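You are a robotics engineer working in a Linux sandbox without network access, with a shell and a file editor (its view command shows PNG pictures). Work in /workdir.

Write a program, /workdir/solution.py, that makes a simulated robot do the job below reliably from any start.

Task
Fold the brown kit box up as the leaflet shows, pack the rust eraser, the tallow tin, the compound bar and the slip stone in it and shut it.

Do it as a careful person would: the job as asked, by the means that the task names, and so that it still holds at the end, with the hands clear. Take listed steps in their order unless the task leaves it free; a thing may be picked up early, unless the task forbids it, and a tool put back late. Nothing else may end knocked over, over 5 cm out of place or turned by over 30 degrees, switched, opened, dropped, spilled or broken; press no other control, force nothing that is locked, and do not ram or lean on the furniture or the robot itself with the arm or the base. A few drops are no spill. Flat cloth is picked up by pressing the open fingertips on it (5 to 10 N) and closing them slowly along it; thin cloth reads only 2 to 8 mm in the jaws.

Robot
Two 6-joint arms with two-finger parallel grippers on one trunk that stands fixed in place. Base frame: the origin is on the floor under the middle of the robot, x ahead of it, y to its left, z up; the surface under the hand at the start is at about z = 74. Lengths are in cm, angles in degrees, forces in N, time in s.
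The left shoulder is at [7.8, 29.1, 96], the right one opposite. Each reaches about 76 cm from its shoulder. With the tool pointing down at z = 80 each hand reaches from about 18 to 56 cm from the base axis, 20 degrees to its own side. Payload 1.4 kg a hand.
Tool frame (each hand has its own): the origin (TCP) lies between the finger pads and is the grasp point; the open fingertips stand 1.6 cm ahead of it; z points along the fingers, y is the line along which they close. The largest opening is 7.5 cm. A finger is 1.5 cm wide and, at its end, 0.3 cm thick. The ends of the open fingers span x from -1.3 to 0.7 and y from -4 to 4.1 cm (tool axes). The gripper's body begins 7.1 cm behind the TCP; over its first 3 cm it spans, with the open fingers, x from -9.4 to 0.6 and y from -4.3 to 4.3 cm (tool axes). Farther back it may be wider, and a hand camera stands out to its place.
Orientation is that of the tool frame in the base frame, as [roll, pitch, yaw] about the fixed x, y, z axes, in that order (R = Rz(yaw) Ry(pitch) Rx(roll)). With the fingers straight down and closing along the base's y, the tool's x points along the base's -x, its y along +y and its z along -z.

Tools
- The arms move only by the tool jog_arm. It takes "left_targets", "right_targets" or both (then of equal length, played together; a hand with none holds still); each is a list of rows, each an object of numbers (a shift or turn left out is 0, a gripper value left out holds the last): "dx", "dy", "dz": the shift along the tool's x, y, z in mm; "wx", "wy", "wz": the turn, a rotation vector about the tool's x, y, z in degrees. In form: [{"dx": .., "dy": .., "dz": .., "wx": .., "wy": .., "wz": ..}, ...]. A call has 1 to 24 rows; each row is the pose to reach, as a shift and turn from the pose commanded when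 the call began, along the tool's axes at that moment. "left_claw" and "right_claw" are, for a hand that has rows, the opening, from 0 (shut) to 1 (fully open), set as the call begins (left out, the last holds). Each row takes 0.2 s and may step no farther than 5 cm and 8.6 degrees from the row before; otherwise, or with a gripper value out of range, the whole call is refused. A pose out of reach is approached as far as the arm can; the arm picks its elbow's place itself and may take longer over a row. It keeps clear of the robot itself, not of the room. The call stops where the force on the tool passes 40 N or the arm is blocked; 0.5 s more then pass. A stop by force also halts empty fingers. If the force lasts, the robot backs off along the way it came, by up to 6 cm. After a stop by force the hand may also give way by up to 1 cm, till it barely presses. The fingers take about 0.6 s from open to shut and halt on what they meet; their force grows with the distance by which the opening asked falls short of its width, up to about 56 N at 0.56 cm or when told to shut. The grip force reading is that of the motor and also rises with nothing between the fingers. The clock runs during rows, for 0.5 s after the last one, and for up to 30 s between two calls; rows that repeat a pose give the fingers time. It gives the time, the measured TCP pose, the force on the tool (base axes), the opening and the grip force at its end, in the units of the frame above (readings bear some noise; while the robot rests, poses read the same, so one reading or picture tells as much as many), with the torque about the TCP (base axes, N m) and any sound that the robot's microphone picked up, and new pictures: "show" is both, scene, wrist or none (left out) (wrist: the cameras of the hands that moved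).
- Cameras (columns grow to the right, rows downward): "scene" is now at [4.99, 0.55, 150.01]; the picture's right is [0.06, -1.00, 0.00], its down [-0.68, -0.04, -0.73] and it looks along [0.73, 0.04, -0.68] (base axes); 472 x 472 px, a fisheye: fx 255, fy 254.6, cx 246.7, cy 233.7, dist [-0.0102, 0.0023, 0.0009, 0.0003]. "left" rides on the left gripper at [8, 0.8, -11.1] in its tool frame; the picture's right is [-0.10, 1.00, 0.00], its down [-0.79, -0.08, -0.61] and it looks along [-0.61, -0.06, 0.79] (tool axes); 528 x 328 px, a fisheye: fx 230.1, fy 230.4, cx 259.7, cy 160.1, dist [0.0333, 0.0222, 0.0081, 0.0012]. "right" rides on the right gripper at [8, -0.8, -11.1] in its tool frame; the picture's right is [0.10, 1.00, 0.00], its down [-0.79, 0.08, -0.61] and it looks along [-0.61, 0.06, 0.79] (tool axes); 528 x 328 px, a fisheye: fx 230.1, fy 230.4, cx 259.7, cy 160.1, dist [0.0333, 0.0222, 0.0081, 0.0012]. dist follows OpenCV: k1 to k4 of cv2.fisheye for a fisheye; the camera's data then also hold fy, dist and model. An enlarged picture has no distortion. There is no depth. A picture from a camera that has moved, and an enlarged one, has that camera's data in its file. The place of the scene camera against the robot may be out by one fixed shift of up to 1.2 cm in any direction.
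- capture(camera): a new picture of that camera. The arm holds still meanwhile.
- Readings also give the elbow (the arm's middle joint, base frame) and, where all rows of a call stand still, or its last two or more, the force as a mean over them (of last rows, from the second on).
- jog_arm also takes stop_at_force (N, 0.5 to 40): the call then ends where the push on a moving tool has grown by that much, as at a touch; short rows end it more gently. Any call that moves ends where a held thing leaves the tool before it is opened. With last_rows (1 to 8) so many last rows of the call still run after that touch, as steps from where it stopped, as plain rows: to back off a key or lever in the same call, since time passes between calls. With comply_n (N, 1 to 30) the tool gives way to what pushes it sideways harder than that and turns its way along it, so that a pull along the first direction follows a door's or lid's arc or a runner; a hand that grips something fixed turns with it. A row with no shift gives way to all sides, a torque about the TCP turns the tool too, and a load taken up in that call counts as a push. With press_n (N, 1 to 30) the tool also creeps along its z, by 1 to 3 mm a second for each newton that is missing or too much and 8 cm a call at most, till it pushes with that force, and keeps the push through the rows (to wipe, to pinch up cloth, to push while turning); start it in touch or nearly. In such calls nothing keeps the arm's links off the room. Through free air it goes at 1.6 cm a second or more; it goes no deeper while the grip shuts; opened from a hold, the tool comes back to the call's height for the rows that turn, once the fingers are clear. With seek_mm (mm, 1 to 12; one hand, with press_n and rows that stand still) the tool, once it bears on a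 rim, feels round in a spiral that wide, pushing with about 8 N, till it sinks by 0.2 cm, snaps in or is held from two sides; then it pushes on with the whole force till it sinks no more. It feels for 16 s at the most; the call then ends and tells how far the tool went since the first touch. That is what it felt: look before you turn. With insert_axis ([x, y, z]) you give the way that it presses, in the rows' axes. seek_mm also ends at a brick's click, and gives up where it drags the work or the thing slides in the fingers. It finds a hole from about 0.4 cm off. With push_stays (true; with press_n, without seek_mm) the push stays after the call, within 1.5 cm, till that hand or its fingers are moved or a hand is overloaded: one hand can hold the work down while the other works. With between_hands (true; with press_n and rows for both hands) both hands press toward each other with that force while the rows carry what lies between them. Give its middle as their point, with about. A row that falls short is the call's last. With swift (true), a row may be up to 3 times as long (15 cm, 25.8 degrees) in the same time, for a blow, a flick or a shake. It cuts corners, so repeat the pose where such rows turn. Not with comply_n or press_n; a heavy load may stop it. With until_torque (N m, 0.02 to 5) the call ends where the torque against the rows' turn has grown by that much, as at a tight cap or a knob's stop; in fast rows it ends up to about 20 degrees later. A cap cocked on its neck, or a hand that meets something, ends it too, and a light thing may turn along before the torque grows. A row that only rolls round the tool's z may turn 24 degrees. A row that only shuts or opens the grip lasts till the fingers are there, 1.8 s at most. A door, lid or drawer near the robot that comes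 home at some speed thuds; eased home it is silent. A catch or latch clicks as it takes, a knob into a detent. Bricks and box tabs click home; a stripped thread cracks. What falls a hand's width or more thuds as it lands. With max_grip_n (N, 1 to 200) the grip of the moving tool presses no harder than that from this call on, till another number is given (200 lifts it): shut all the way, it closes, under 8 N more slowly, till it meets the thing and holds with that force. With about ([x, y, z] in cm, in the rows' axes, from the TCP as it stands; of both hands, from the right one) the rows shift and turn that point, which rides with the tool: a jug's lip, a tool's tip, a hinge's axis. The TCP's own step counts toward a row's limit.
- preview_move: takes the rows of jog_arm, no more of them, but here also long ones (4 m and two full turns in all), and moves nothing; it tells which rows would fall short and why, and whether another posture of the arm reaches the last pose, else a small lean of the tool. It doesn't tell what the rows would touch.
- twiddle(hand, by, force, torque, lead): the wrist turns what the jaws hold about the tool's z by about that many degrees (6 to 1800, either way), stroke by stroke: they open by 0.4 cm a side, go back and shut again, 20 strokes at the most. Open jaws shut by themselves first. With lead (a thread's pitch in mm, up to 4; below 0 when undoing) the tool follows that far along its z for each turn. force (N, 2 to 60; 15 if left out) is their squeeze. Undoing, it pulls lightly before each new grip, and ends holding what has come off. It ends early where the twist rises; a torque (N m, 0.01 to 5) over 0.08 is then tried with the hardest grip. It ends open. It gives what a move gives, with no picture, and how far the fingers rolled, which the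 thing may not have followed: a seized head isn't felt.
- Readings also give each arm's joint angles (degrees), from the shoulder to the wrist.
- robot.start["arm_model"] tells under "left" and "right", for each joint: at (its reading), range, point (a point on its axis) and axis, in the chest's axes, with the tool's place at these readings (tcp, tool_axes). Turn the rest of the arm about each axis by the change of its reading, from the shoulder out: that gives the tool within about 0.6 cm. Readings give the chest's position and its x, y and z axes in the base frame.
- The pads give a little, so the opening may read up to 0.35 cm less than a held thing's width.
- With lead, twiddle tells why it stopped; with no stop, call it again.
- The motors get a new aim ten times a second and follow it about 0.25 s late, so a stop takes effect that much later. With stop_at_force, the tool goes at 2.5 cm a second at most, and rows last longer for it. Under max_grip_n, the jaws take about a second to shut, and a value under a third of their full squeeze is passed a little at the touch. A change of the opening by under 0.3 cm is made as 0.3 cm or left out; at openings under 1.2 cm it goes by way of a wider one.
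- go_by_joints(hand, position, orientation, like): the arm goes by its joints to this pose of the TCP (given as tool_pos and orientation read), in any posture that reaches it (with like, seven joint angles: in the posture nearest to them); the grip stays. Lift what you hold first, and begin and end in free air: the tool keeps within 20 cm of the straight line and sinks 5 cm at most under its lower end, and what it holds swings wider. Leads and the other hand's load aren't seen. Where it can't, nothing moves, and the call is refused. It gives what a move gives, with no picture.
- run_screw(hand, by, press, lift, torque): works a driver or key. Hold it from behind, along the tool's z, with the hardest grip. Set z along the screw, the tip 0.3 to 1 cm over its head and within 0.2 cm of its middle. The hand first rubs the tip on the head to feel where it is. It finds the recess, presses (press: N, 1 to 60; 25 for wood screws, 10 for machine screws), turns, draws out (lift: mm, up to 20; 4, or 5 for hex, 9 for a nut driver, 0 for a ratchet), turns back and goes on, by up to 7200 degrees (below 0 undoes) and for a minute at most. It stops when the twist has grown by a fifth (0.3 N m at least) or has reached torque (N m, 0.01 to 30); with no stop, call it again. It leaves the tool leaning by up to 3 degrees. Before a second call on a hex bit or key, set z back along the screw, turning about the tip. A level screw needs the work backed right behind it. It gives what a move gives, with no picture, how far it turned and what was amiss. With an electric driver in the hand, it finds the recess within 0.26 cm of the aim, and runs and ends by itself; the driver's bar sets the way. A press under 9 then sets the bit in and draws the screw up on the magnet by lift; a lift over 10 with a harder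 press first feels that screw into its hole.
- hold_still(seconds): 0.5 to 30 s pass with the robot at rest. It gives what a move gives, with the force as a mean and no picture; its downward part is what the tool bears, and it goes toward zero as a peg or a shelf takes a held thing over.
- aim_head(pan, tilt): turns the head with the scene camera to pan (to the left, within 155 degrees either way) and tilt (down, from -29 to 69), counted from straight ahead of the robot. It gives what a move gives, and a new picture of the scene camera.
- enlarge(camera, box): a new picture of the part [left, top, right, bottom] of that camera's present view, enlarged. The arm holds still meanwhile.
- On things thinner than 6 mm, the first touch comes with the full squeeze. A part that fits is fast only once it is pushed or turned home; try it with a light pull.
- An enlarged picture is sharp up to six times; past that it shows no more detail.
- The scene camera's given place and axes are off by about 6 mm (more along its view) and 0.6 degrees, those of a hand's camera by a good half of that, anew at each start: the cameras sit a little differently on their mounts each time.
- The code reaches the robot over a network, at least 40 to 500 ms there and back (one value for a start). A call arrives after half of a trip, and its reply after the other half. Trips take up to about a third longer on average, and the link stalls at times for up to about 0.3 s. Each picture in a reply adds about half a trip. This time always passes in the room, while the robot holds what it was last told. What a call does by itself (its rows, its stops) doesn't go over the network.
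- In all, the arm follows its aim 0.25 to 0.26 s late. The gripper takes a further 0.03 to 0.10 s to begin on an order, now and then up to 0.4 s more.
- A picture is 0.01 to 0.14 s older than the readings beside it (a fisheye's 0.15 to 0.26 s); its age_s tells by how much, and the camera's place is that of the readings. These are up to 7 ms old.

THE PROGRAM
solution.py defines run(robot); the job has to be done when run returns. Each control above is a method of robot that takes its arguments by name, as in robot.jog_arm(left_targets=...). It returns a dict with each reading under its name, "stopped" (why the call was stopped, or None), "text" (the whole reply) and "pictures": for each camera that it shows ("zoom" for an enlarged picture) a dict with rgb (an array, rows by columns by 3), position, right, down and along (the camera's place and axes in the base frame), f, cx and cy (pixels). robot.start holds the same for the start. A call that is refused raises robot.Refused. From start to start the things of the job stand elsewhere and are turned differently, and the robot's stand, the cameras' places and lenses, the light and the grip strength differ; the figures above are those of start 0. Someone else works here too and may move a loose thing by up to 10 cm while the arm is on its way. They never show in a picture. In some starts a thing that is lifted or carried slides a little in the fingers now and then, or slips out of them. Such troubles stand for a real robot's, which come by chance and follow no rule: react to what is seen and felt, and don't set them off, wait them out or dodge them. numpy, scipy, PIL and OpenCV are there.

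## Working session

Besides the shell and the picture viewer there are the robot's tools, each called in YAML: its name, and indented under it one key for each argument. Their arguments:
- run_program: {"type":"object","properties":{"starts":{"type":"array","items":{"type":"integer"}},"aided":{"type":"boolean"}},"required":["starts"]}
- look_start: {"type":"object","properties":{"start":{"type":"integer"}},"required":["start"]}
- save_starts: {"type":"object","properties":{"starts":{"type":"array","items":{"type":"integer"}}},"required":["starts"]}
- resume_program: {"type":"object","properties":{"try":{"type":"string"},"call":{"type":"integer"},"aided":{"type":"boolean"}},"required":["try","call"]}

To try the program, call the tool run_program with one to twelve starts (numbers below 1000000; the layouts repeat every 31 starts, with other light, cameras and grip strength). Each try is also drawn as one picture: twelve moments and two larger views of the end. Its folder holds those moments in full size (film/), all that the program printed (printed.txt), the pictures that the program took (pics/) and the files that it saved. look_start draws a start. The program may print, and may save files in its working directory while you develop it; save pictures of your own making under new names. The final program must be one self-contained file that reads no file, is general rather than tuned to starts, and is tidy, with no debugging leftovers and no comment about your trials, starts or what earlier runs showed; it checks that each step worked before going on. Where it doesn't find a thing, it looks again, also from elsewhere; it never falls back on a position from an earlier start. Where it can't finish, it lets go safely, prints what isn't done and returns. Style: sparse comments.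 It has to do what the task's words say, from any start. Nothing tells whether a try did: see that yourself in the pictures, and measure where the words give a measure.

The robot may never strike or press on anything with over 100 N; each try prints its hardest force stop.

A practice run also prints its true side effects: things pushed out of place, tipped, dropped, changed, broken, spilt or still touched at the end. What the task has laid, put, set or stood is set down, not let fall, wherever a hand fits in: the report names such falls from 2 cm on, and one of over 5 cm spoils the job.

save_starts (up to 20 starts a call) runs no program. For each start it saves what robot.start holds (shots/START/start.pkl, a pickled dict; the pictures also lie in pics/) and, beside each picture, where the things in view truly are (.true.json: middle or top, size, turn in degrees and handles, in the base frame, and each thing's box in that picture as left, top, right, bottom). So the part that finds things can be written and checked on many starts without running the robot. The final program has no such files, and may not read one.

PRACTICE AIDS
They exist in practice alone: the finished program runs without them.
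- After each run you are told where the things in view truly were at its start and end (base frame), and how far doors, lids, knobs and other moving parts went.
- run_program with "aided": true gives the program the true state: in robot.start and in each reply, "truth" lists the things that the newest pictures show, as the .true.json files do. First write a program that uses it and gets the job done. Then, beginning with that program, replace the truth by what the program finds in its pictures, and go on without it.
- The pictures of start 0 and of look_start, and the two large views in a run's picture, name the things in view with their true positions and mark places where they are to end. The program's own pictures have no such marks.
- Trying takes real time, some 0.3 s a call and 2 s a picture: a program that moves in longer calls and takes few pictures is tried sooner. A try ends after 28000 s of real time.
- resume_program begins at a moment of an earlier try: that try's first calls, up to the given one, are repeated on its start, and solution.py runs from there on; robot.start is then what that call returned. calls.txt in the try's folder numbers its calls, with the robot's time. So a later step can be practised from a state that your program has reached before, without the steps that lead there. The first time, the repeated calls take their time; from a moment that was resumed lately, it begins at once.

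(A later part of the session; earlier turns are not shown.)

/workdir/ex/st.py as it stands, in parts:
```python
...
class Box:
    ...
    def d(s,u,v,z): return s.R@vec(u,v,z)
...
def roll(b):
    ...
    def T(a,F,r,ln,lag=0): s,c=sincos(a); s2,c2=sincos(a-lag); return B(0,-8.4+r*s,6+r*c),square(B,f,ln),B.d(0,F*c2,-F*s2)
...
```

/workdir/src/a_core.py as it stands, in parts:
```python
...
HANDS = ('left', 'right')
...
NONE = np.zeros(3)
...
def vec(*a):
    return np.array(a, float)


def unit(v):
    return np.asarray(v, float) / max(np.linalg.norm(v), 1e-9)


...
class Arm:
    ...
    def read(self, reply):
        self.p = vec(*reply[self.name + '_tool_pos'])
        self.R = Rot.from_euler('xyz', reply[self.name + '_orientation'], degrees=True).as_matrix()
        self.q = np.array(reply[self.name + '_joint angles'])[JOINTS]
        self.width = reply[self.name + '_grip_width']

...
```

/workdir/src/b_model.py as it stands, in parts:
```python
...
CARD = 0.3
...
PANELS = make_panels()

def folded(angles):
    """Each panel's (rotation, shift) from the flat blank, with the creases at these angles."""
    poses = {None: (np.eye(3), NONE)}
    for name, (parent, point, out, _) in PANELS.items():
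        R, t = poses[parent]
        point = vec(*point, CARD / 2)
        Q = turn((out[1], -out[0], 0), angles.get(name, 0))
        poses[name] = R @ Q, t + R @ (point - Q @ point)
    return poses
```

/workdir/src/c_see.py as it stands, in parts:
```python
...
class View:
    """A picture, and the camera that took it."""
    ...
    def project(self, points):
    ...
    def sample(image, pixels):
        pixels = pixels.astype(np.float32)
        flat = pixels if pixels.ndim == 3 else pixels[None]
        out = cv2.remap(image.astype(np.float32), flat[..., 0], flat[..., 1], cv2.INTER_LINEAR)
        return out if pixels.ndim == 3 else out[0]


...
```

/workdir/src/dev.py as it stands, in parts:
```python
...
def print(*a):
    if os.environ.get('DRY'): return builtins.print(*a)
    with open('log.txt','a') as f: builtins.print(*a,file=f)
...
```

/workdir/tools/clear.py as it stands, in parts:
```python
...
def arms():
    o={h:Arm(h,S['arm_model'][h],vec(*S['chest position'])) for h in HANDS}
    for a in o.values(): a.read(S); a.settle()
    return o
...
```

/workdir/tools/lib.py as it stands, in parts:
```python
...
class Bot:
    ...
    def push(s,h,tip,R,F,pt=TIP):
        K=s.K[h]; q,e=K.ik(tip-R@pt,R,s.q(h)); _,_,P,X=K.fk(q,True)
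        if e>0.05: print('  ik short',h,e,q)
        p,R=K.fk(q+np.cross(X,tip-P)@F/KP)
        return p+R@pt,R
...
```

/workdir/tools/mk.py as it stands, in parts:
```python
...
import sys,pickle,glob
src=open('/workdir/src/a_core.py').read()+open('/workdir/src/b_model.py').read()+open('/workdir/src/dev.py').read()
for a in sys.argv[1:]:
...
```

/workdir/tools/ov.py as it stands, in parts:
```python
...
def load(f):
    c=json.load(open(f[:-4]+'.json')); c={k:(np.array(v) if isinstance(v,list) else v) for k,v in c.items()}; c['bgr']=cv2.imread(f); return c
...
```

```bash
cd /workdir && cat > /tmp/t6.py <<'E'
exec(open('/workdir/tools/lib2.py').read())
rows=[]
for s in range(31):
    st=pickle.load(open(f'shots/{s}/start.pkl','rb')); T={t['name']:t for t in json.load(open(f'shots/{s}/pics/000_scene.true.json'))['things']}
    v=View(st['pictures']['scene']); X,Y=np.meshgrid(np.arange(5,110,.5),np.arange(-80,60,.5),indexing='ij')
    px=v.project(np.dstack([X,Y,X*0+74])); hue=np.dstack([v.sample(v.hue[...,i],px) for i in (0,1)]); L=v.sample(v.light,px)
    g=(hue[...,1]-hue[...,0]>0.13)&(hue[...,0]<0.04)&(L>4.2); g=cv2.morphologyEx(g.astype('uint8'),cv2.MORPH_OPEN,np.ones((3,3)))>0
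    ex=X[:,0][g.sum(1)>12]; ey=Y[0][g.sum(0)>25]
    w=(L>np.median(L[g])+0.25)&(hue.sum(-1)<0.3)&(X>ex[0]+30)&(np.abs(Y)<45); w=cv2.morphologyEx(w.astype('uint8'),cv2.MORPH_OPEN,np.ones((3,3)))>0
    b=T['brown kit box']; i=np.argmax(w.any(1)); 
    rows.append((ex[0],'%2d edge %.0f right %.0f leaflet x %.0f y %.0f | box %.0f %.0f %.0f |'%(s,ex[0],ey[0],X[i,0],Y[0][w[i]].mean() if w.any() else 0,*b['centre'][:2],b['yaw'])+' '.join('(%.0f,%.0f)'%tuple(T[n]['centre'][:2]) if n in T else '(?)' for n in ('rust eraser','compound bar','tallow tin','slip stone'))))
for _,r in sorted(rows): print(r)
E
python3 /tmp/t6.py
```

```text
25 edge 18 right -62 leaflet x 48 y 35 | box 34 -12 -4 |(29,32) (40,28) (36,-45) (51,-51)
26 edge 18 right -52 leaflet x 64 y -14 | box 38 -8 -32 |(41,35) (29,34) (32,-45) (44,-35)
23 edge 19 right -48 leaflet x 50 y 31 | box 31 1 0 |(48,39) (40,46) (30,-30) (50,-25)
15 edge 20 right -52 leaflet x 52 y -27 | box 35 -0 9 |(34,34) (55,24) (31,-32) (53,-26)
 9 edge 20 right -52 leaflet x 50 y 25 | box 32 -7 14 |(46,31) (28,36) (32,-35) (59,-35)
17 edge 20 right -58 leaflet x 50 y 37 | box 35 -7 -23 |(26,38) (30,25) (27,-39) (47,-41)
27 edge 20 right -56 leaflet x 52 y 24 | box 44 -4 -6 |(52,22) (43,29) (26,-40) (48,-51)
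 1 edge 22 right -52 leaflet x 53 y 35 | box 43 -6 5 |(29,30) (46,40) (33,-40) (56,-34)
 2 edge 22 right -51 leaflet x 65 y 13 | box 41 -3 -10 |(31,45) (46,33) (31,-45) (34,-33)
19 edge 22 right -46 leaflet x 65 y 17 | box 40 10 10 |(49,44) (31,41) (54,-24) (28,-36)
20 edge 23 right -60 leaflet x 68 y -6 | box 45 -14 -157 |(31,33) (49,29) (30,-51) (29,-32)
 3 edge 24 right -52 leaflet x 60 y -44 | box 45 2 168 |(45,41) (36,33) (38,-40) (50,-39)
29 edge 24 right -48 leaflet x 54 y 31 | box 38 -14 32 |(38,27) (63,21) (32,-41) (51,-46)
 4 edge 26 right -51 leaflet x 56 y 41 | box 45 4 -17 |(47,44) (32,38) (57,-43) (34,-35)
 6 edge 26 right -61 leaflet x 60 y 19 | box 41 -19 -14 |(60,19) (45,24) (33,-39) (37,-50)
12 edge 26 right -54 leaflet x 67 y 44 | box 52 4 171 |(37,41) (34,24) (55,-41) (44,-34)
30 edge 26 right -48 leaflet x 63 y -44 | box 50 6 -10 |(47,44) (34,36) (37,-22) (45,-31)
 7 edge 26 right -42 leaflet x 57 y -31 | box 49 10 -11 |(52,44) (38,51) (45,-22) (52,-36)
10 edge 26 right -46 leaflet x 57 y 36 | box 50 -4 10 |(68,35) (36,32) (34,-31) (49,-29)
 8 edge 27 right -52 leaflet x 58 y 36 | box 43 -6 24 |(60,27) (33,32) (54,-35) (57,-42)
18 edge 27 right -48 leaflet x 64 y -5 | box 48 10 156 |(47,40) (57,36) (41,-29) (45,-36)
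 0 edge 28 right -55 leaflet x 58 y 40 | box 46 2 -3 |(41,33) (57,34) (45,-47) (49,-35)
16 edge 28 right -62 leaflet x 58 y 36 | box 45 -9 14 |(48,37) (51,24) (53,-48) (54,-57)
22 edge 28 right -42 leaflet x 62 y -44 | box 46 -3 -5 |(51,40) (58,51) (51,-34) (56,-25)
21 edge 30 right -54 leaflet x 70 y 44 | box 50 -5 34 |(40,26) (59,32) (42,-43) (56,-40)
11 edge 31 right -46 leaflet x 62 y 20 | box 49 4 12 |(50,44) (42,40) (59,-24) (61,-41)
28 edge 32 right -60 leaflet x 62 y 38 | box 53 -15 24 |(42,19) (56,22) (49,-45) (60,-44)
13 edge 32 right -56 leaflet x 62 y 38 | box 51 -6 37 |(71,36) (45,32) (41,-49) (56,-40)
14 edge 32 right -56 leaflet x 67 y 38 | box 48 -3 -10 |(46,39) (50,28) (45,-41) (65,-46)
24 edge 36 right -46 leaflet x 71 y -44 | box 54 -7 35 |(57,39) (50,50) (43,-37) (54,-32)
 5 edge 37 right -52 leaflet x 70 y -43 | box 52 3 23 |(74,45) (44,33) (54,-46) (68,-43)
```

```bash
cd /workdir && cat > /tmp/t7.py <<'E'
exec(open('/workdir/tools/lib2.py').read())
def tips(view,p,R,others=()):
    out=[]
    L=np.exp(view.light) if not others else np.percentile([np.exp(v.light) for v in others],75,axis=0)
    for s in (-1,1):
        tip=p+R@vec(-0.3,3.9*s,1.6); c=view.project(tip); d=unit(c-view.project(tip-R@vec(0,-0.5*s,2))); n=vec(-d[1],d[0])
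        a,b=np.meshgrid(np.arange(-16,16,.25),np.arange(-16,16,.25),indexing='ij')
        P=view.sample(L,c+a[...,None]*d+b[...,None]*n); lo,hi=np.percentile(P,3),np.median(P[-30:]); m=P<(lo+hi)/2
        k,lab=cv2.connectedComponents(m.astype('uint8')); m=lab==np.bincount(lab[0][m[0]]).argmax()
        i=np.where(m.any(1))[0][-1]; q=c+a[i,0]*d+b[0][m[i-8:i+1].any(0)].mean()*n
        ray=view.rays(q) if hasattr(view,'rays') else None
        out.append((q,c,P))
    return out
ims=[]
for h in HANDS:
  D=[]
  for s in range(34):
    st=pickle.load(open(f'shots/{s}/start.pkl','rb')); v=View(st['pictures'][h]); p=vec(*st[h+'_tool_pos']); R=Rot.from_euler('xyz',st[h+'_orientation'],degrees=True).as_matrix()
    try: T=tips(v,p,R)
    except Exception as e: continue
    D.append(np.r_[T[0][0]-T[0][1],T[1][0]-T[1][1]])
    if s<6: ims+=[t[2][::-1] for t in T]
    if s in (1,22,27,16):
        S=[d for d in pickle.load(open(f'runs/047_start{s}/shots.pkl','rb')) if d['hand']==h]; V=[View(d['cam']) for d in S[:8]]; T=tips(V[0],S[0]['p'],S[0]['R'],V)
        def res(x): return np.concatenate([V[0].project(S[0]['p']+S[0]['R']@(vec(-0.3,3.9*k,1.6)+x))-t[0] for k,t in zip((-1,1),T)])
        print(s,h,D[-1],np.r_[T[0][0]-T[0][1],T[1][0]-T[1][1]],'tip shift',least_squares(res,NONE).x)
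  D=np.array(D); print(h,len(D),'median',np.median(D,0),'sd',D.std(0))
cv2.imwrite('/tmp/a.png',np.vstack([np.hstack(ims[:12]),np.hstack(ims[12:24])]).clip(0,255).astype('uint8'))
E
python3 /tmp/t7.py
```

```text
1 left [ 2.93 -7.45  6.16 -7.23] [ 3.55 -7.92  7.31 -7.82] tip shift [ 0.65  0.43 -0.11]
16 left [ 0.41 -6.79 -3.58 -7.46] [ 1.59 -6.88 -2.63 -7.93] tip shift [ 0.11 -0.02  0.77]
22 left [ -1.3  -11.7   -7.73 -11.48] [ -0.56 -10.92  -7.43 -10.75] tip shift [ 0.13 -0.27  1.22]
27 left [ -4.89  -9.68  -2.7  -10.85] [ -4.82 -10.86  -2.   -12.68] tip shift [ 0.88 -0.15  0.1 ]
left 34 median [ -0.71  -9.92  -0.25 -10.91] sd [4.41 3.03 3.84 3.02]
1 right [  3.13 -13.74   6.99 -11.99] [  3.76 -12.89   6.69 -11.26] tip shift [0.9  0.26 0.1 ]
16 right [ 6.98 -7.52 -2.31 -7.89] [ 7.35 -5.52 -3.38 -6.51] tip shift [-0.44  0.17  1.46]
22 right [ 3.31 -7.36  3.55 -6.22] [ 1.92 -6.9   2.85 -6.34] tip shift [0.45 0.12 0.14]
27 right [  2.49 -10.96   2.1   -8.88] [ 2.04 -8.77  1.77 -8.31] tip shift [0.46 0.08 0.35]
right 34 median [  0.39 -11.16   1.14 -10.5 ] sd [3.37 3.5  3.34 3.28]
```

View /tmp/a.png

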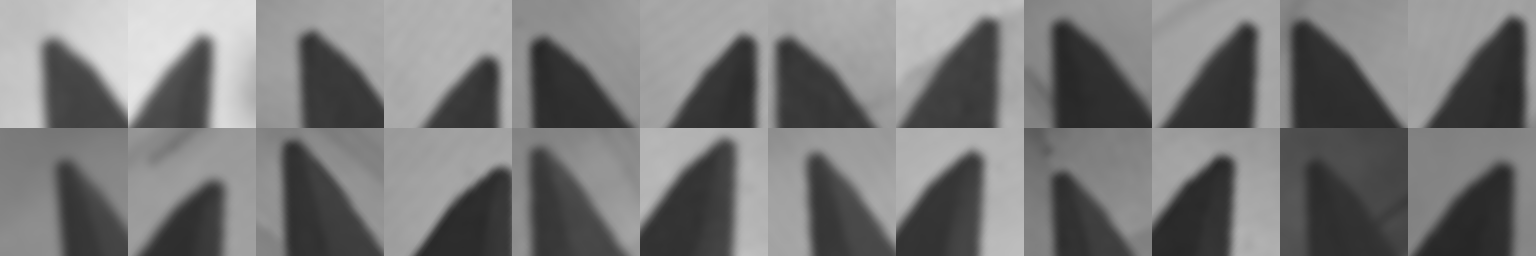

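```bash
cd /workdir && mkdir -p old && cp src/*.py old/ && cat > src/a_core.py <<'E'
import numpy as np
import cv2
from scipy.optimize import least_squares
from scipy.spatial.transform import Rotation as Rot

# Lengths are in cm, angles in degrees, forces in N. A pose is (place, axes).
TABLE = 74.0
UP = np.array([0., 0., 1.])
NONE = np.zeros(3)
TIP = np.array([-0.25, 0., 1.6])            # middle of the fingertips, tool frame
JAW = 7.5
JOINTS = [0, 1, 3, 4, 5, 6]                 # the third joint is fixed
STIFFNESS = np.radians([8000, 8000, 8000, 1000, 1000, 1000])    # N cm per degree
FRICTION = np.array([45., 55., 80., 10., 10., 7.])              # N cm
SPARE = 4                                   # kept from the joints' ends
MAX_LEAD = 9.3                              # farther ahead of the hand, a command counts as blocked


class Failed(Exception):
    pass


def vec(*a):
    return np.array(a, float)


def norm(v):
    return np.linalg.norm(v, axis=-1)


def unit(v):
    return np.asarray(v, float) / max(norm(v), 1e-9)


def sincos(angle):
    return np.sin(np.radians(angle)), np.cos(np.radians(angle))


def wrap(angle, period=360):
    return (angle + period / 2) % period - period / 2


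def turn(axis, angle):
    x, y, z = unit(axis)
    k = np.array([[0, -z, y], [z, 0, -x], [-y, x, 0]])
    s, c = sincos(angle)
    return np.eye(3) + s * k + (1 - c) * k @ k


def spin(vector):
    return turn(vector, norm(vector))


def rotvec(R):
    return np.degrees(Rot.from_matrix(R).as_rotvec())


def frame(z, x):
    """Tool axes with the fingers along z and the camera toward x."""
    z = unit(z)
    x = unit(x - z * (z @ x))
    return np.c_[x, np.cross(z, x), z]


def compose(a, b):
    return a[0] + a[1] @ b[0], a[1] @ b[1]


def invert(a):
    return -a[1].T @ a[0], a[1].T


class Chain:
    """An arm's kinematics."""

    def __init__(self, at, limits, points, axes, home):
        self.at, self.limits, self.points, self.axes, self.home = at, limits, points, axes, home

    def bent(self, error):
        """The same arm with offsets in its joints, and its foot shifted and turned."""
        R = spin(error[9:12])
        t = self.points[0] + error[6:9] - R @ self.points[0]
        return Chain(self.at - error[:6], self.limits, self.points @ R.T + t, self.axes @ R.T, compose((t, R), self.home))

    def fk(self, q):
        R, t, points, axes = np.eye(3), NONE, [], []
        for point, axis, angle in zip(self.points, self.axes, q - self.at):
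            points.append(R @ point + t)
            axes.append(R @ unit(axis))
            Q = turn(axes[-1], angle)
            R, t = Q @ R, Q @ (t - points[-1]) + points[-1]
        return R @ self.home[0] + t, R @ self.home[1], np.array(points), np.array(axes)

    def ik(self, p, R, q, pt=NONE, spare=0):
        """Joints that bring pt to its place in the pose (p, R), and how many cm and degrees they fall short."""
        low, high = self.limits[:, 0] + spare, self.limits[:, 1] - spare
        for weight in (15, 2):
            for _ in range(40):
                c, Rc, points, axes = self.fk(q)
                tip = c + Rc @ pt
                error = np.r_[p + R @ pt - tip, weight * np.radians(rotvec(R @ Rc.T))]
                J = np.vstack([np.cross(axes, tip - points).T, weight * axes.T])
                for _ in range(2):
                    step = np.degrees(np.linalg.solve(J.T @ J + 0.03 * weight * np.eye(6), J.T @ error))
                    J[:, (q <= low) & (step < 0) | (q >= high) & (step > 0)] = 0
                q = np.clip(q + step * min(1, 25 / max(np.abs(step).max(), 1e-9)), low, high)
                if np.abs(step).max() < 0.02:
                    break
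            if norm(error) < 0.05:
                break
        return q, norm(error[:3]), np.degrees(norm(error[3:]) / weight)


class Arm:
    """One arm: as the motors read it (told), as it truly stands (true), and what it was last asked."""

    def __init__(self, name, model, chest):
        self.name, self.side = name, 1 if name == 'left' else -1
        home = np.array(model['tcp']) + chest, Rot.from_matrix(np.array(model['tool_axes']).T).as_matrix()
        at, limits, points, axes = (np.array(model[k], float)[JOINTS] for k in ('at', 'range', 'point', 'axis'))
        self.told = self.true = Chain(at, limits, points + chest, axes, home)
        self.mount = NONE, np.eye(3)

    def read(self, reply):
        self.reading = (vec(*reply[self.name + '_tool_pos']),
                        Rot.from_euler('xyz', reply[self.name + '_orientation'], degrees=True).as_matrix())
        self.q = self.told.ik(*self.reading, np.array(reply[self.name + '_joint angles'])[JOINTS])[0]
        self.p, self.R = self.true.fk(self.q)[:2]
        self.width = reply[self.name + '_grip_width']

    def settle(self):
        self.command = self.reading
        self.aim = self.p, self.R, NONE

    def tip(self, pt=TIP):
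        return self.p + self.R @ pt

    def loaded(self, p, R, force, pt, q):
        """The pose to command so that the soft joints rest at (p, R) while pt pushes with force."""
        q = self.true.ik(p, R, q, pt, SPARE)[0]
        p0, R0, points, axes = self.true.fk(q)
        give = np.cross(axes, p0 + R0 @ pt - points) @ force / STIFFNESS
        give *= min(1, MAX_LEAD / max(norm(self.true.fk(q + give)[0] - p0), 1e-9))
        return self.told.fk(np.clip(q + give, self.told.limits[:, 0] + 1, self.told.limits[:, 1] - 1))[:2], q

    def force(self, pt=TIP):
        """The push at pt, from how far the joints have given."""
        give = self.told.ik(*self.command, self.q)[0] - self.q
        _, _, points, axes = self.true.fk(self.q)
        J = np.cross(axes, self.tip(pt) - points)
        return np.linalg.lstsq(J / FRICTION[:, None], give * STIFFNESS / FRICTION, rcond=None)[0]

    def path(self, ways, pt, step):
        """Rows through the ways (place of pt, axes, push), each as (command, aim)."""
        rows, q = [], self.q
        command, (p, R, force) = self.command, self.aim
        for way in ways:
            start, end, end_force = p + R @ pt, way[0], way[2] if len(way) > 2 else NONE
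            swing = rotvec(R.T @ way[1])
            n = int(max(norm(end - start) / step, norm(swing) / 8, norm(end_force - force) / (2 * step))) + 1
            for t in np.arange(1, n + 1) / n:
                Rt = R @ spin(swing * t)
                aim = start + (end - start) * t - Rt @ pt, Rt, force + (end_force - force) * t
                pose, q = self.loaded(*aim, pt, q)
                shift, twist = pose[0] - command[0], rotvec(command[1].T @ pose[1])
                parts = int(max(norm(shift) / 4.9, norm(twist) / 8.4)) + 1
                rows += [((command[0] + shift * k, command[1] @ spin(twist * k)), aim)
                         for k in np.arange(1, parts + 1) / parts]
                command = pose
            p, R, force = aim
        return rows


class Body:
    """The robot: both arms, moved along ways with a chosen push."""

    def __init__(self, robot):
        self.robot, self.reply, self.heard = robot, robot.start, ''
        self.arms = self.left, self.right = [
            Arm(name, self.reply['arm_model'][name], vec(*self.reply['chest position'])) for name in ('left', 'right')]
        for arm in self.arms:
            arm.read(self.reply)
            arm.settle()

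    def call(self, name, **args):
        reply = getattr(self.robot, name)(**args)
        self.heard += str(reply.get('heard') or '')
        if 'left_tool_pos' in reply:
            self.reply = reply
            for arm in self.arms:
                arm.read(reply)
        return reply

    def move(self, ways, pt=TIP, step=2.5, claw=None, show=None, **options):
        """Plays {arm: ways} together; tells whether all of it was reached."""
        rows = {arm: arm.path(w, pt[arm] if isinstance(pt, dict) else pt, step) for arm, w in ways.items()}
        n = max(map(len, rows.values()))
        whole = True
        for first in range(0, n, 24):
            args, last = dict(options), min(first + 24, n)
            if show and last == n:
                args['show'] = show
            for arm, path in rows.items():
                path += path[-1:] * (n - len(path))
                p0, R0 = arm.command
                steps = [np.r_[R0.T @ (p - p0) * 10, rotvec(R0.T @ R)].tolist() for (p, R), _ in path[first:last]]
                args[arm.name + '_targets'] = [dict(zip(('dx', 'dy', 'dz', 'wx', 'wy', 'wz'), s)) for s in steps]
                if claw is not None:
                    args[arm.name + '_claw'] = float(claw)
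            reply = self.call('jog_arm', **args)
            for arm in self.arms:
                if reply['stopped'] or arm.name + ' hand out of reach' in reply['text']:
                    arm.settle()
                    whole = False
                elif arm in rows:
                    arm.command, arm.aim = rows[arm][last - 1]
            if not whole:
                break
        return whole
E
python3 - <<'E'
s=open('/workdir/src/b_model.py').read()
a=s.index('def folded')
s=s[:a]+'''def make_edges():
    """Points along each panel's outline, and the outline's direction there."""
    edges = {}
    for name, (_, _, _, corners) in PANELS.items():
        corners = np.c_[corners, np.full(len(corners), CARD / 2)]
        points, ways = [], []
        for a, b in zip(corners, np.roll(corners, -1, 0)):
            n = int(norm(b - a) / 0.6) + 1
            points += [a + (b - a) * (i + 0.5) / n for i in range(n)]
            ways += [unit(b - a)] * n
        edges[name] = np.array(points), np.array(ways)
    return edges


EDGES = make_edges()


def outline(pose, angles):
    """Each panel's (edge points, their directions, normal) in the room, with the creases at these angles."""
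    poses, edges = {None: pose}, {}
    for name, (parent, point, out, _) in PANELS.items():
        point, Q = vec(*point, CARD / 2), turn((out[1], -out[0], 0), angles.get(name, 0))
        t, R = poses[name] = compose(poses[parent], (point - Q @ point, Q))
        edges[name] = EDGES[name][0] @ R.T + t, EDGES[name][1] @ R.T, R[:, 2]
    return edges


def lying(x, y, yaw):
    return vec(x, y, TABLE), turn(UP, yaw)


def heading(R):
    return np.degrees(np.arctan2(R[1, 0], R[0, 0]))
'''
open('/workdir/src/b_model.py','w').write(s)
E
cat > src/c_see.py <<'E'


class View:
    """A picture and its camera; fix takes the camera from its given pose to its true one."""

    def __init__(self, picture, fix=(NONE, np.eye(3))):
        self.camera, self.rgb = picture, np.asarray(picture['rgb'])
        axes = Rot.from_matrix(np.array([picture[k] for k in ('right', 'down', 'along')]).T).as_matrix()
        self.origin, self.axes = compose(fix, (vec(*picture['position']), axes))
        log = np.log(cv2.GaussianBlur(self.rgb.astype(np.float32), (0, 0), 0.8) + 4)
        self.light = log[..., 1]
        self.hue = np.dstack([log[..., 0] - log[..., 1], log[..., 1] - log[..., 2]])
        # The colour cast is taken from the table, the only green that fills much of a picture.
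        green = (self.hue[..., 1] - self.hue[..., 0] > 0.12) & (np.abs(self.hue - (-0.03, 0.14)) < 0.12).all(-1)
        green &= self.light > 4.1
        hue, light = (np.median(a[green], 0) for a in (self.hue, self.light)) if green.sum() > 300 else ((-0.05, 0.13), 4.8)
        self.hue, self.light = (self.hue - hue).astype(np.float32), self.light - light
        self.card = np.clip(self.hue @ np.float32([2.9, 1.9]), 0, 1) * (self.light > -1.1)
        self.table = (norm(self.hue) < 0.08) & (self.light > -1.1)

    def project(self, points):
        c = self.camera
        x, y, z = np.moveaxis((points - self.origin) @ self.axes, -1, 0)
        r = np.maximum(np.hypot(x, y), 1e-9)
        t = np.minimum(np.arctan2(r, z), 1.4)
        if c.get('model') == 'fisheye':
            t = t * (1 + sum(k * t ** (2 * i + 2) for i, k in enumerate(c['dist'])))
        else:
            t = np.tan(t)
        return np.stack([c['f'] * x * t / r + c['cx'], c.get('fy', c['f']) * y * t / r + c['cy']], -1)

    def shows(self, pixels, margin=4):
        return ((pixels > margin) & (pixels < np.array(self.light.shape[::-1]) - 1 - margin)).all(-1)


def sample(image, pixels):
    flat = np.float32(pixels if pixels.ndim == 3 else pixels[None])
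    out = cv2.remap(image.astype(np.float32), flat[..., 0], flat[..., 1], cv2.INTER_LINEAR)
    return out if pixels.ndim == 3 else out[0]


def grid(x0, x1, y0, y1, pitch, z=TABLE):
    x, y = np.meshgrid(np.arange(x0, x1, pitch), np.arange(y0, y1, pitch), indexing='ij')
    return np.dstack([x, y, np.full_like(x, z, float)])


def silhouette(view, edges):
    mask = np.zeros(view.light.shape, np.uint8)
    for points, _, normal in edges.values():
        for face in (-1, 1):
            cv2.fillPoly(mask, [np.int32(view.project(points + face * CARD / 2 * normal) * 16)], 1, shift=4)
    return cv2.morphologyEx(mask, cv2.MORPH_CLOSE, np.ones((5, 5)))


def image_normals(view, points, ways):
    normal = (view.project(points + 0.05 * ways) - view.project(points))[:, ::-1] * (1, -1)
    return normal / np.maximum(norm(normal), 1e-9)[:, None]


def match(view, pose, angles, reach, names):
    """Where the rim of these panels is seen against the table: (points in the box's frame, pixels, normals)."""
    edges = outline(pose, angles)
    mask = silhouette(view, edges)
    points, ways = (np.vstack([edges[n][i] for n in names]) for i in (0, 1))
    faces = np.vstack([np.tile(edges[n][2], (len(edges[n][0]), 1)) for n in names]) * CARD / 2
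    at, normal = view.project(points), image_normals(view, points, ways)
    thick = ((view.project(points + faces) - at) * normal).sum(1)
    gap = (np.abs(thick) + 2.5)[:, None] * normal
    side = sample(mask, at - gap) - sample(mask, at + gap)
    points, normal = points + faces * np.sign(thick * side)[:, None], normal * np.sign(side)[:, None]
    at, steps = view.project(points), np.arange(-reach - 3, reach + 3.1, 0.5)
    line = at[:, None] + normal[:, None] * steps[:, None]
    card, table = sample(view.card, line), sample(view.table, line)
    crossing = (card[:, 6:-7] > 0.5) & (card[:, 7:-6] <= 0.5) & (card[:, 1:-12] > 0.7) & (table[:, 12:-1] > 0.5)
    rows, i = np.arange(len(at)), np.where(crossing, np.abs(steps[6:-7]), 1e3).argmin(1)
    a, b = card[rows, i + 6], card[rows, i + 7]
    found = at + normal * (steps[i + 6] + 0.5 * (a - 0.5) / np.maximum(a - b, 1e-6))[:, None]
    seen = crossing[rows, i] & (np.abs(side) > 0.9) & view.shows(at)
    return (points[seen] - pose[0]) @ pose[1], found[seen], normal[seen]


def align(view, pose, angles, freedom, reaches, names=PANELS):
    """Fits the box's pose, as loose as freedom (shift, turn) says; also tells how many rim points then agree."""
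    x = np.zeros(6)

    def moved(x):
        return pose[0] + (x * freedom)[:3], spin((x * freedom)[3:]) @ pose[1]

    def misses(x):
        t, R = moved(x)
        return np.r_[((view.project(points @ R.T + t) - pixels) * normals).sum(1), x]

    for reach in reaches:
        points, pixels, normals = match(view, moved(x), angles, reach, names)
        x = least_squares(misses, x, loss='soft_l1', f_scale=max(0.5, reach / 6), max_nfev=12).x
    return moved(x), int((np.abs(misses(x)[:-6]) < 0.4 * reaches[-1]).sum())


def search(view, angles):
    """Rough poses of the box, the likeliest first."""
    pixels = view.project(grid(-25, 115, -85, 85, 1))
    brown = (sample(view.card, pixels) > 0.75).astype(np.float32)
    evidence = brown - sample(view.table, pixels)
    found = []
    for yaw in range(0, 360, 4):
        shape = np.zeros((81, 81), np.uint8)
        for points, _, _ in outline((vec(40, 40, 0), turn(UP, yaw)), angles).values():
            points = points[:, :2] + points[:, 2:] * (0.55, 0)
            cv2.fillPoly(shape, [np.int32(points[:, ::-1] * 16)], 1, shift=4)
        shape = 2 * np.float32(shape) - cv2.dilate(shape, np.ones((7, 7)))
        _, score, _, (j, i) = cv2.minMaxLoc(cv2.matchTemplate(evidence, shape, cv2.TM_CCORR))
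        found.append((score, lying(i + 15, j - 45, yaw)))
    return [pose for _, pose in sorted(found, key=lambda f: -f[0])[:6]]


def fingertips(views, hand):
    """The open fingers' ends, as points of the tool and as pixels."""
    light, found = np.percentile([np.exp(v.light) for v in views], 80, axis=0), []
    for s in (-1, 1):
        point = vec(0.5, 3.77 * s, 1.6)
        at, back = (views[0].project(hand[0] + hand[1] @ p) for p in (point, point - (0, -0.5 * s, 2)))
        ahead = unit(at - back)
        pixels = at + grid(-20, 16, -18, 18, 0.25)[..., :2] @ np.array([ahead, (-ahead[1], ahead[0])])
        patch = sample(light, pixels)
        dark = patch < (np.percentile(patch, 3) + np.median(patch[-20:])) / 2
        labels = cv2.connectedComponents(np.uint8(dark))[1]
        if dark[0].any():
            finger = labels == np.bincount(labels[0][dark[0]]).argmax()
            end = np.flatnonzero(finger.any(1))[-1]
            if 8 < end < len(patch) - 8:
                found.append((point, pixels[end][finger[end - 8:end + 1].any(0)].mean(0)))
    return found


def calibrate(arm, shots, blank):
    """Finds the arm's errors and its camera's from shots (joints, reading, picture) of the flat blank."""
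    views = [View(picture) for _, _, picture in shots]
    tips, hand = fingertips(views, shots[0][1]), shots[0][1]
    sights = []
    for (q, reading, _), view in zip(shots, views):
        guess = compose(compose(reading, invert(compose(arm.true.fk(q)[:2], arm.mount))), blank)
        starts = [compose((reading[0] - spin(w) @ reading[0], spin(w)), guess) for w in 4 * np.r_[[NONE], np.eye(3), -np.eye(3)]]
        pose, count = max((align(view, s, {}, np.full(6, 8), (20, 12, 6, 3, 1.5)) for s in starts), key=lambda f: f[1])
        if count > 60:
            sights.append((q, compose(compose(blank, invert(pose)), reading)))
    scale = np.repeat([0.8, 2.5, 1.0, 0.8, 0.4, 0.3], 3)
    lens = hand[1].T @ (views[0].origin - hand[0])

    def model(x):
        x = x * scale
        return arm.told.bent(x), (lens + x[12:15] - spin(x[15:]) @ lens, spin(x[15:]))

    def misses(x):
        chain, mount = model(x)
        out = [x]
        for q, (p, R) in sights:
            c, Rc = compose(chain.fk(q)[:2], mount)
            out += [(c + Rc @ TIP - p - R @ TIP) / 0.12, rotvec(Rc @ R.T) / 0.3]
        t, R = compose(hand, invert(mount))
        return np.concatenate(out + [(views[0].project(t + R @ point) - pixel) / 0.6 for point, pixel in tips])

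    fit = least_squares(misses, np.zeros(18), loss='soft_l1', max_nfev=15)
    good = np.abs(fit.fun[18:18 + 6 * len(sights)]).reshape(-1, 6).max(1, initial=0) < 3.5
    if good.sum() >= 3:
        arm.true, arm.mount = model(fit.x)
    return good.sum()
E
cat > tools/lib2.py <<'E'
import sys,os,pickle,glob,json
os.environ['DRY']='1'
exec(''.join(open(f).read() for f in sorted(glob.glob('/workdir/src/[a-z]_*.py'))))
np.set_printoptions(precision=2,suppress=True,linewidth=200)
def loadpic(f):
    c=json.load(open(f[:-4]+'.json')); c['rgb']=cv2.imread(f)[...,::-1].copy(); return c
def draw(view,pose,angles={},S=2,extra=None):
    im=cv2.resize(view.rgb[...,::-1],None,fx=S,fy=S,interpolation=cv2.INTER_CUBIC)
    for n,(P,_,_) in outline(pose,angles).items():
        for u in view.project(P): cv2.circle(im,(int((u[0]+.5)*S),int((u[1]+.5)*S)),1 if S>1 else 0,(255,0,0),-1)
    if extra is not None:
        for u in extra: cv2.circle(im,(int((u[0]+.5)*S),int((u[1]+.5)*S)),1,(0,0,255),-1)
    return im
def start(s): return pickle.load(open(f'/workdir/shots/{s}/start.pkl','rb'))
def truths(s,cam='scene'): return {t['name']:t for t in json.load(open(f'/workdir/shots/{s}/pics/000_{cam}.true.json'))['things']}
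E
cat > /tmp/t8.py <<'E'
exec(open('/workdir/tools/lib2.py').read())
import time
for s in range(34):
    t0=time.time(); v=View(start(s)['pictures']['scene']); b=truths(s)['brown kit box']
    pose,n=max((align(v,p,{},vec(5,5,0,0,0,8),(8,5,3,1.5)) for p in search(v,{})),key=lambda f:f[1])
    e=np.r_[pose[0][:2]-b['centre'][:2],wrap(heading(pose[1])-b['yaw'])]
    if np.abs(e).max()>1.8 or n<50: print(s,e,n,'%.1f'%(time.time()-t0))
ALL=pickle.load(open('/tmp/cal.pkl','rb'))
for s in (1,22,27,16):
  D=pickle.load(open(f'runs/047_start{s}/shots.pkl','rb')); st=start(s); b=D[0]['box']
  for h in ('left','right'):
    t0=time.time(); arm=Arm(h,st['arm_model'][h],vec(*st['chest position'])); S=[d for d in D if d['hand']==h][2::4]
    n=calibrate(arm,[(arm.told.ik(d['p'],d['R'],d['q'])[0],(d['p'],d['R']),d['cam']) for d in S],lying(*b['centre'][:2],b['yaw']))
    E=[]
    for d in ALL[s,h]:
        p,R=compose(arm.true.fk(d['q'])[:2],arm.mount); E.append(np.r_[p+R@TIP-d['p']-d['R']@TIP,rotvec(R@d['R'].T)])
    print(s,h,n,len(S),'med',np.median(np.abs(E),0)*1.48,'p90',np.percentile(np.abs(E),90,axis=0)[:3],'mount',arm.mount[0],'%.1f s'%(time.time()-t0))
E
python3 /tmp/t8.py
```

```text
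21 [-1.    2.39  0.12] 113 0.3
1 left 6 6 med [0.19 0.18 0.12 0.24 0.52 0.13] p90 [0.22 0.34 0.21] mount [-0.13 -0.47  0.44] 1.6 s
1 right 6 6 med [0.14 0.23 0.18 0.16 0.27 0.12] p90 [0.25 0.31 0.24] mount [-0.2  -0.33  0.3 ] 1.7 s
22 left 5 6 med [0.14 0.18 0.11 0.15 0.38 0.2 ] p90 [0.22 0.31 0.16] mount [ 0.28  0.23 -0.71] 1.8 s
22 right 6 6 med [0.13 0.25 0.19 0.16 0.32 0.2 ] p90 [0.28 0.37 0.37] mount [ 0.21 -0.18  0.03] 1.6 s
27 left 6 6 med [0.11 0.32 0.09 0.18 0.34 0.14] p90 [0.25 0.44 0.15] mount [-0.23  0.15  0.21] 1.6 s
27 right 6 6 med [0.07 0.22 0.2  0.23 0.24 0.14] p90 [0.12 0.34 0.26] mount [ 0.08 -0.13 -0.04] 1.6 s
16 left 6 6 med [0.09 0.21 0.11 0.15 0.17 0.17] p90 [0.12 0.28 0.15] mount [ 0.42  0.13 -0.33] 1.7 s
16 right 6 6 med [0.13 0.22 0.15 0.2  0.33 0.13] p90 [0.19 0.32 0.16] mount [ 0.87 -0.19 -1.09] 1.8 s
```

```bash
cd /workdir && cat > /tmp/t9.py <<'E'
exec(open('/workdir/tools/lib2.py').read())
N=('rust eraser','compound bar','tallow tin','slip stone'); rows=[]
for s in (1,22,27,16):
    v=View(loadpic(f'runs/047_start{s}/pics/'+sorted(f for f in os.listdir(f'runs/047_start{s}/pics') if 'zoom.png' in f)[0])); T=truths(s); row=[]
    D=pickle.load(open(f'runs/047_start{s}/shots.pkl','rb'))
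    for n in N:
        if n not in T: row+=[np.zeros((130,260,3),'uint8')]; continue
        c=vec(*T[n]['centre']); px=v.project(c); row.append(cv2.resize(cv2.getRectSubPix(v.rgb,(60,60),tuple(px)),(130,130)))
        W=[View(d['cam']) for d in D[::3]]; W=[w for w in W if w.shows(w.project(c),40) and w.project(c)[1]<200]
        if W:
            w=min(W,key=lambda w:norm(w.origin-c)); row.append(cv2.resize(cv2.getRectSubPix(w.rgb,(80,80),tuple(w.project(c))),(130,130)))
        else: row.append(np.zeros((130,130,3),'uint8'))
    rows.append(np.hstack(row))
cv2.imwrite('/tmp/a.png',np.vstack(rows)[...,::-1])
E
python3 /tmp/t9.py
```

```text
(no output)
```

View /tmp/a.png

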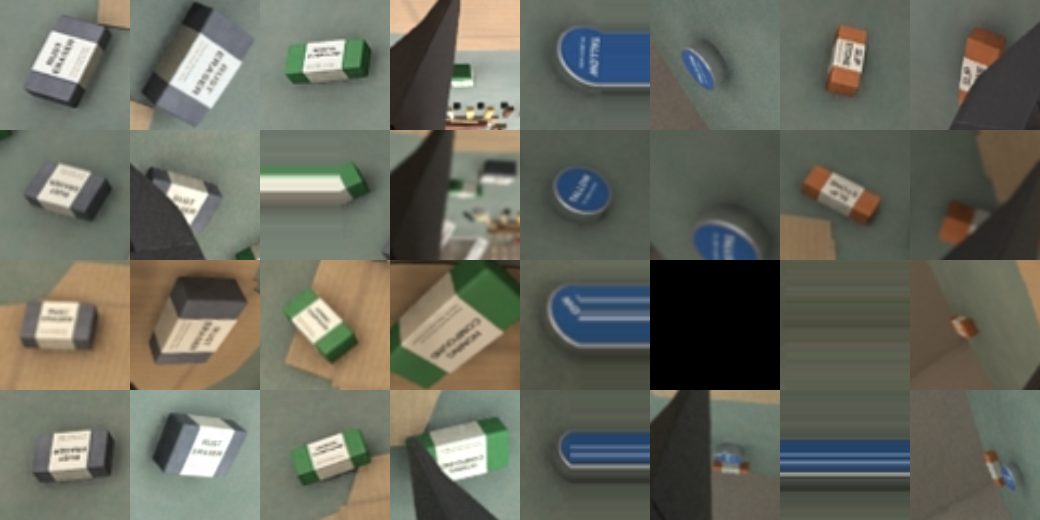

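```bash
cd /workdir && cat > src/d_things.py <<'E'


class Thing:
    """One of the things to pack: a block with a white band round its middle, or the round tin."""

    def __init__(self, name, size, low, high):
        self.name, self.size, self.hues, self.round = name, vec(*size), (low, high), size[0] == size[1]
        self.place, self.yaw = None, 0

    def pattern(self, yaw, slant, pitch):
        """Its coloured and its white parts as seen from above, its foot displaced by slant."""
        n = int(6.5 / pitch)
        image = np.zeros((8 * n + 4,) * 2, np.uint8)
        length, width = self.size[:2] / 2
        if self.round:
            parts = [(np.array([sincos(a) for a in range(0, 360, 15)]) * 0.88 * width, 1)]
        else:
            corners = np.array([(1, 1), (1, -1), (-1, -1), (-1, 1)]) * (length, width)
            parts = [(corners, 1), (corners * (0.47, 1), 2)]
        for depth in [0] if self.round else np.linspace(1, 0, 6):
            for corners, kind in parts:
                points = (corners @ turn(UP, yaw)[:2, :2].T + depth * slant) / pitch * 4 + 4 * n + 1.5
                cv2.fillConvexPoly(image, np.int32(points[:, ::-1] * 16), kind, shift=4)
        return [cv2.resize(np.float32(image == k), (2 * n + 1,) * 2, interpolation=cv2.INTER_AREA) for k in (1, 2)]

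    def scan(self, view, x0, x1, y0, y1, pitch, yaws):
        """Its best fit in that part of the table: (share of it that is seen, place, yaw)."""
        n = int(6.5 / pitch)
        points = grid(x0 - n * pitch, x1 + (n + 1) * pitch, y0 - n * pitch, y1 + (n + 1) * pitch, pitch, TABLE + self.size[2])
        pixels = view.project(points)
        own = sample(((view.hue > self.hues[0]) & (view.hue < self.hues[1])).all(-1), pixels)
        white = sample((norm(view.hue - (0.1, -0.03)) < 0.11) & (view.light > 0), pixels)
        ground = sample(view.table | (norm(view.hue - (0.26, 0.19)) < 0.12), pixels)
        ray = view.origin - vec((x0 + x1) / 2, (y0 + y1) / 2, TABLE)
        best = -1, None, 0
        for yaw in yaws[:1] if self.round else yaws:
            ends, band = self.pattern(yaw, np.clip(ray[:2] / ray[2] * self.size[2], -3, 3), pitch)
            score = cv2.matchTemplate(own - ground - white / 2, ends, cv2.TM_CCORR) / ends.sum()
            if not self.round:
                middle = cv2.matchTemplate(white - ground - own / 2, band, cv2.TM_CCORR) / band.sum()
                score = (score + middle + np.minimum(score, middle)) / 3
            _, top, _, (j, i) = cv2.minMaxLoc(score)
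            if top > best[0]:
                best = top, points[i + n, j + n] * (1, 1, 0) + TABLE * UP, yaw
        return best

    def find(self, view, region):
        """Looks for it in the region (x0, x1, y0, y1); tells whether it is there."""
        _, (x, y, _), yaw = self.scan(view, *region, 0.4, range(0, 180, 15))
        score, place, yaw = self.scan(view, x - 1.2, x + 1.2, y - 1.2, y + 1.2, 0.1, np.arange(yaw - 21, yaw + 22, 3))
        self.score = score
        if score > 0.35:
            self.place, self.yaw = place, yaw
        return score > 0.35


def make_things():
    return [Thing('rust eraser', (6.4, 4, 2), (-0.12, -0.5), (0.2, -0.14)),
            Thing('tallow tin', (5.2, 5.2, 2), (-3, -3), (-0.15, -0.35)),
            Thing('compound bar', (6.6, 3, 2), (-3, 0.15), (-0.25, 3)),
            Thing('slip stone', (7, 2.6, 1.8), (0.48, 0), (3, 3))]
E
cat > /tmp/t10.py <<'E'
exec(open('/workdir/tools/lib2.py').read())
import time
for s in (3,4,8,9,10,24):
    v=View(loadpic(f'runs/046_start{s}/pics/003_zoom.png')); T=truths(s); b=T['brown kit box']; B=lying(*b['centre'][:2],b['yaw'])
    pose,n=align(v,B,{},vec(2,2,1,.6,.6,3),(8,5,3,1.5)); v=View(v.camera,compose(B,invert(pose))); line='%d %s'%(s,pose[0]-B[0]); t0=time.time()
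    for t in make_things():
        ok=t.find(v,(18,80,-62,58)); line+=' | %.2f %s %d'%(t.score,t.place[:2]-T[t.name]['centre'][:2],0 if t.round else wrap(t.yaw-T[t.name]['yaw'],180)) if ok else ' | miss %.2f'%t.score
    print(line,'%.1f'%(time.time()-t0))
for s in range(0,34):
  for cam in ('scene','left','right'):
    v=View(start(s)['pictures'][cam]); T=truths(s,cam)
    for t in make_things():
        if cam!='scene' and t.name not in T: continue
        ok=t.find(v,(18,80,-62,58) if cam=='scene' else np.repeat(T[t.name]['centre'][:2],2)+(-12,12,-12,12))
        if ok and (t.name not in T or norm(t.place[:2]-T[t.name]['centre'][:2])>(2.5 if cam=='scene' else 7)): print('false',s,cam,t.name,t.score,t.place)
E
python3 /tmp/t10.py
```

```text
3 [ 1.02 -0.4  -0.65] | miss 0.13 | 0.88 [-0.2  0.2] 0 | 0.44 [ 0.2 -0.1] -2 | 0.38 [-0.1  0.2] 9 0.3
4 [ 0.48  0.02 -0.69] | miss 0.08 | 0.88 [0.  0.1] 0 | 0.47 [ 0.1 -0.2] -2 | 0.47 [0.1 0.3] 5 0.3
8 [0.05 0.72 0.77] | miss 0.17 | 0.89 [-0.2  0.1] 0 | 0.49 [0.5 0. ] -4 | 0.36 [-0.5  0. ] -7 0.3
9 [ 0.36 -0.73 -0.83] | miss 0.18 | 0.88 [0.1 0.1] 0 | miss 0.18 | 0.42 [0.  0.1] -8 0.3
10 [-0.42  0.68 -0.56] | miss 0.04 | 0.88 [0.2 0.1] 0 | 0.39 [-0.1 -0.3] -2 | miss 0.34 0.3
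24 [-0.14  0.45 -0.71] | miss 0.02 | 0.83 [0.  0.1] 0 | 0.47 [0.  0.1] 2 | miss 0.34 0.3
false 0 scene tallow tin 0.8946444392204285 [ 46.2 -48.9  74. ]
false 5 left tallow tin 0.7971749305725098 [ 56.6 -55.6  74. ]
false 19 left tallow tin 0.6997188329696655 [ 59.4 -30.6  74. ]
false 21 scene tallow tin 0.863001823425293 [ 41.7 -40.5  74. ]
false 29 scene rust eraser 0.3987925052642822 [68.  24.2 74. ]
false 31 left tallow tin 0.9518336653709412 [ 45.1 -56.7  74. ]
false 31 left slip stone 0.3988725244998932 [ 49.4 -43.2  74. ]
```

```bash
cd /workdir && cat > /tmp/t11.py <<'E'
exec(open('/workdir/tools/lib2.py').read())
for s in (3,8,24):
    v=View(loadpic(f'runs/046_start{s}/pics/003_zoom.png')); T=truths(s); b=T['brown kit box']; B=lying(*b['centre'][:2],b['yaw'])
    pose,n=align(v,B,{},vec(2,2,1,.6,.6,3),(8,5,3,1.5)); v=View(v.camera,compose(B,invert(pose)))
    for n in ('rust eraser','compound bar','slip stone'):
        t=T[n]; P=vec(*t['centre'])+UP+np.array([(a,0,0) for a in (-2.5,-1,0,1,2.5)])@turn(UP,t['yaw']).T; px=v.project(P)
        print(s,n[:4],*[np.r_[sample(v.hue[...,0],px)[i],sample(v.hue[...,1],px)[i],sample(v.light,px)[i]] for i in range(5)])
E
python3 /tmp/t11.py
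```

```text
3 rust [ 0.07 -0.14 -0.1 ] [ 0.08 -0.05  0.43] [ 0.07 -0.05  0.46] [ 0.06 -0.07  0.45] [ 0.05 -0.13 -0.03]
3 comp [-0.38  0.31  0.17] [ 0.06 -0.06  0.46] [ 0.07 -0.06  0.48] [ 0.04 -0.05  0.44] [-0.35  0.29  0.15]
3 slip [ 0.55  0.34 -0.26] [0.16 0.03 0.16] [ 0.11 -0.    0.21] [0.12 0.01 0.14] [ 0.54  0.34 -0.22]
8 rust [ 0.08 -0.11 -0.01] [ 0.07 -0.06  0.45] [ 0.08 -0.07  0.44] [ 0.06 -0.07  0.43] [ 0.05 -0.14 -0.12]
8 comp [-0.36  0.3   0.14] [ 0.06 -0.07  0.55] [ 0.06 -0.07  0.56] [ 0.05 -0.07  0.55] [-0.35  0.29  0.16]
8 slip [ 0.45  0.25 -0.19] [ 0.12 -0.    0.12] [0.11 0.   0.11] [0.24 0.06 0.14] [ 0.46  0.26 -0.29]
24 rust [ 0.05 -0.12 -0.1 ] [ 0.06 -0.06  0.4 ] [ 0.06 -0.06  0.46] [ 0.05 -0.06  0.43] [ 0.06 -0.15 -0.07]
24 comp [-0.38  0.31  0.17] [ 0.03 -0.09  0.57] [ 0.04 -0.09  0.57] [ 0.03 -0.1   0.54] [-0.38  0.3   0.18]
24 slip [ 0.54  0.31 -0.26] [ 0.14 -0.01  0.3 ] [ 0.11 -0.02  0.26] [ 0.12 -0.01  0.32] [ 0.53  0.32 -0.23]
```

```bash
cd /workdir && python3 - <<'E'
s=open('src/d_things.py').read()
s=s.replace("own = sample(((view.hue > self.hues[0]) & (view.hue < self.hues[1])).all(-1), pixels)","colour = np.dstack([view.hue, view.light])\n        own = sample(((colour > self.colours[0]) & (colour < self.colours[1])).all(-1), pixels)")
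s=s.replace("self.hues, self.round","self.colours, self.round")
s=s.replace("(norm(view.hue - (0.1, -0.03)) < 0.11) & (view.light > 0)","(norm(view.hue - (0.1, -0.04)) < 0.085) & (view.light > -0.05)")
s=s.replace("view.table | (norm(view.hue - (0.26, 0.19)) < 0.12)","(norm(view.hue) < 0.055) | (norm(view.hue - (0.26, 0.19)) < 0.08)")
s=s.replace("(-0.12, -0.5), (0.2, -0.14)","(-0.05, -0.4, -1.5), (0.16, -0.07, 0.2)").replace("(-3, -3), (-0.15, -0.35)","(-3, -3, -3), (-0.15, -0.35, 3)").replace("(-3, 0.15), (-0.25, 3)","(-3, 0.08, -3), (-0.14, 3, 3)").replace("(0.48, 0), (3, 3)","(0.37, 0.1, -3), (3, 3, 3)")
open('src/d_things.py','w').write(s)
E
sed -i "s/^for s in range(0,34):/for s in range(0,0):/" /tmp/t10.py; python3 /tmp/t10.py
```

```text
3 [ 1.02 -0.4  -0.65] | 0.64 [ 0.1 -0.2] 1 | 0.88 [-0.2  0.2] 0 | 0.64 [0.2 0. ] -2 | 0.63 [-0.1  0.2] 6 0.3
4 [ 0.48  0.02 -0.69] | 0.59 [ 0.  -0.1] 3 | 0.88 [0.  0.1] 0 | 0.68 [ 0.1 -0.2] -2 | 0.69 [0.2 0.3] 2 0.3
8 [0.05 0.72 0.77] | 0.66 [0.5 0. ] 2 | 0.89 [-0.2  0.1] 0 | 0.66 [0.5 0. ] -4 | 0.60 [-0.5  0. ] -7 0.3
9 [ 0.36 -0.73 -0.83] | 0.59 [-0.1  0. ] 1 | 0.88 [0.1 0.1] 0 | 0.72 [ 0.  -0.2] -3 | 0.67 [0.1 0. ] -5 0.3
10 [-0.42  0.68 -0.56] | 0.54 [0.  0.2] 4 | 0.88 [0.2 0.1] 0 | 0.64 [-0.1 -0.2] -2 | 0.68 [0.3 0. ] 4 0.3
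24 [-0.14  0.45 -0.71] | 0.50 [0.1 0. ] 0 | 0.83 [0.  0.1] 0 | 0.53 [-0.1  0.1] 2 | 0.63 [0.  0.1] -5 0.3
```

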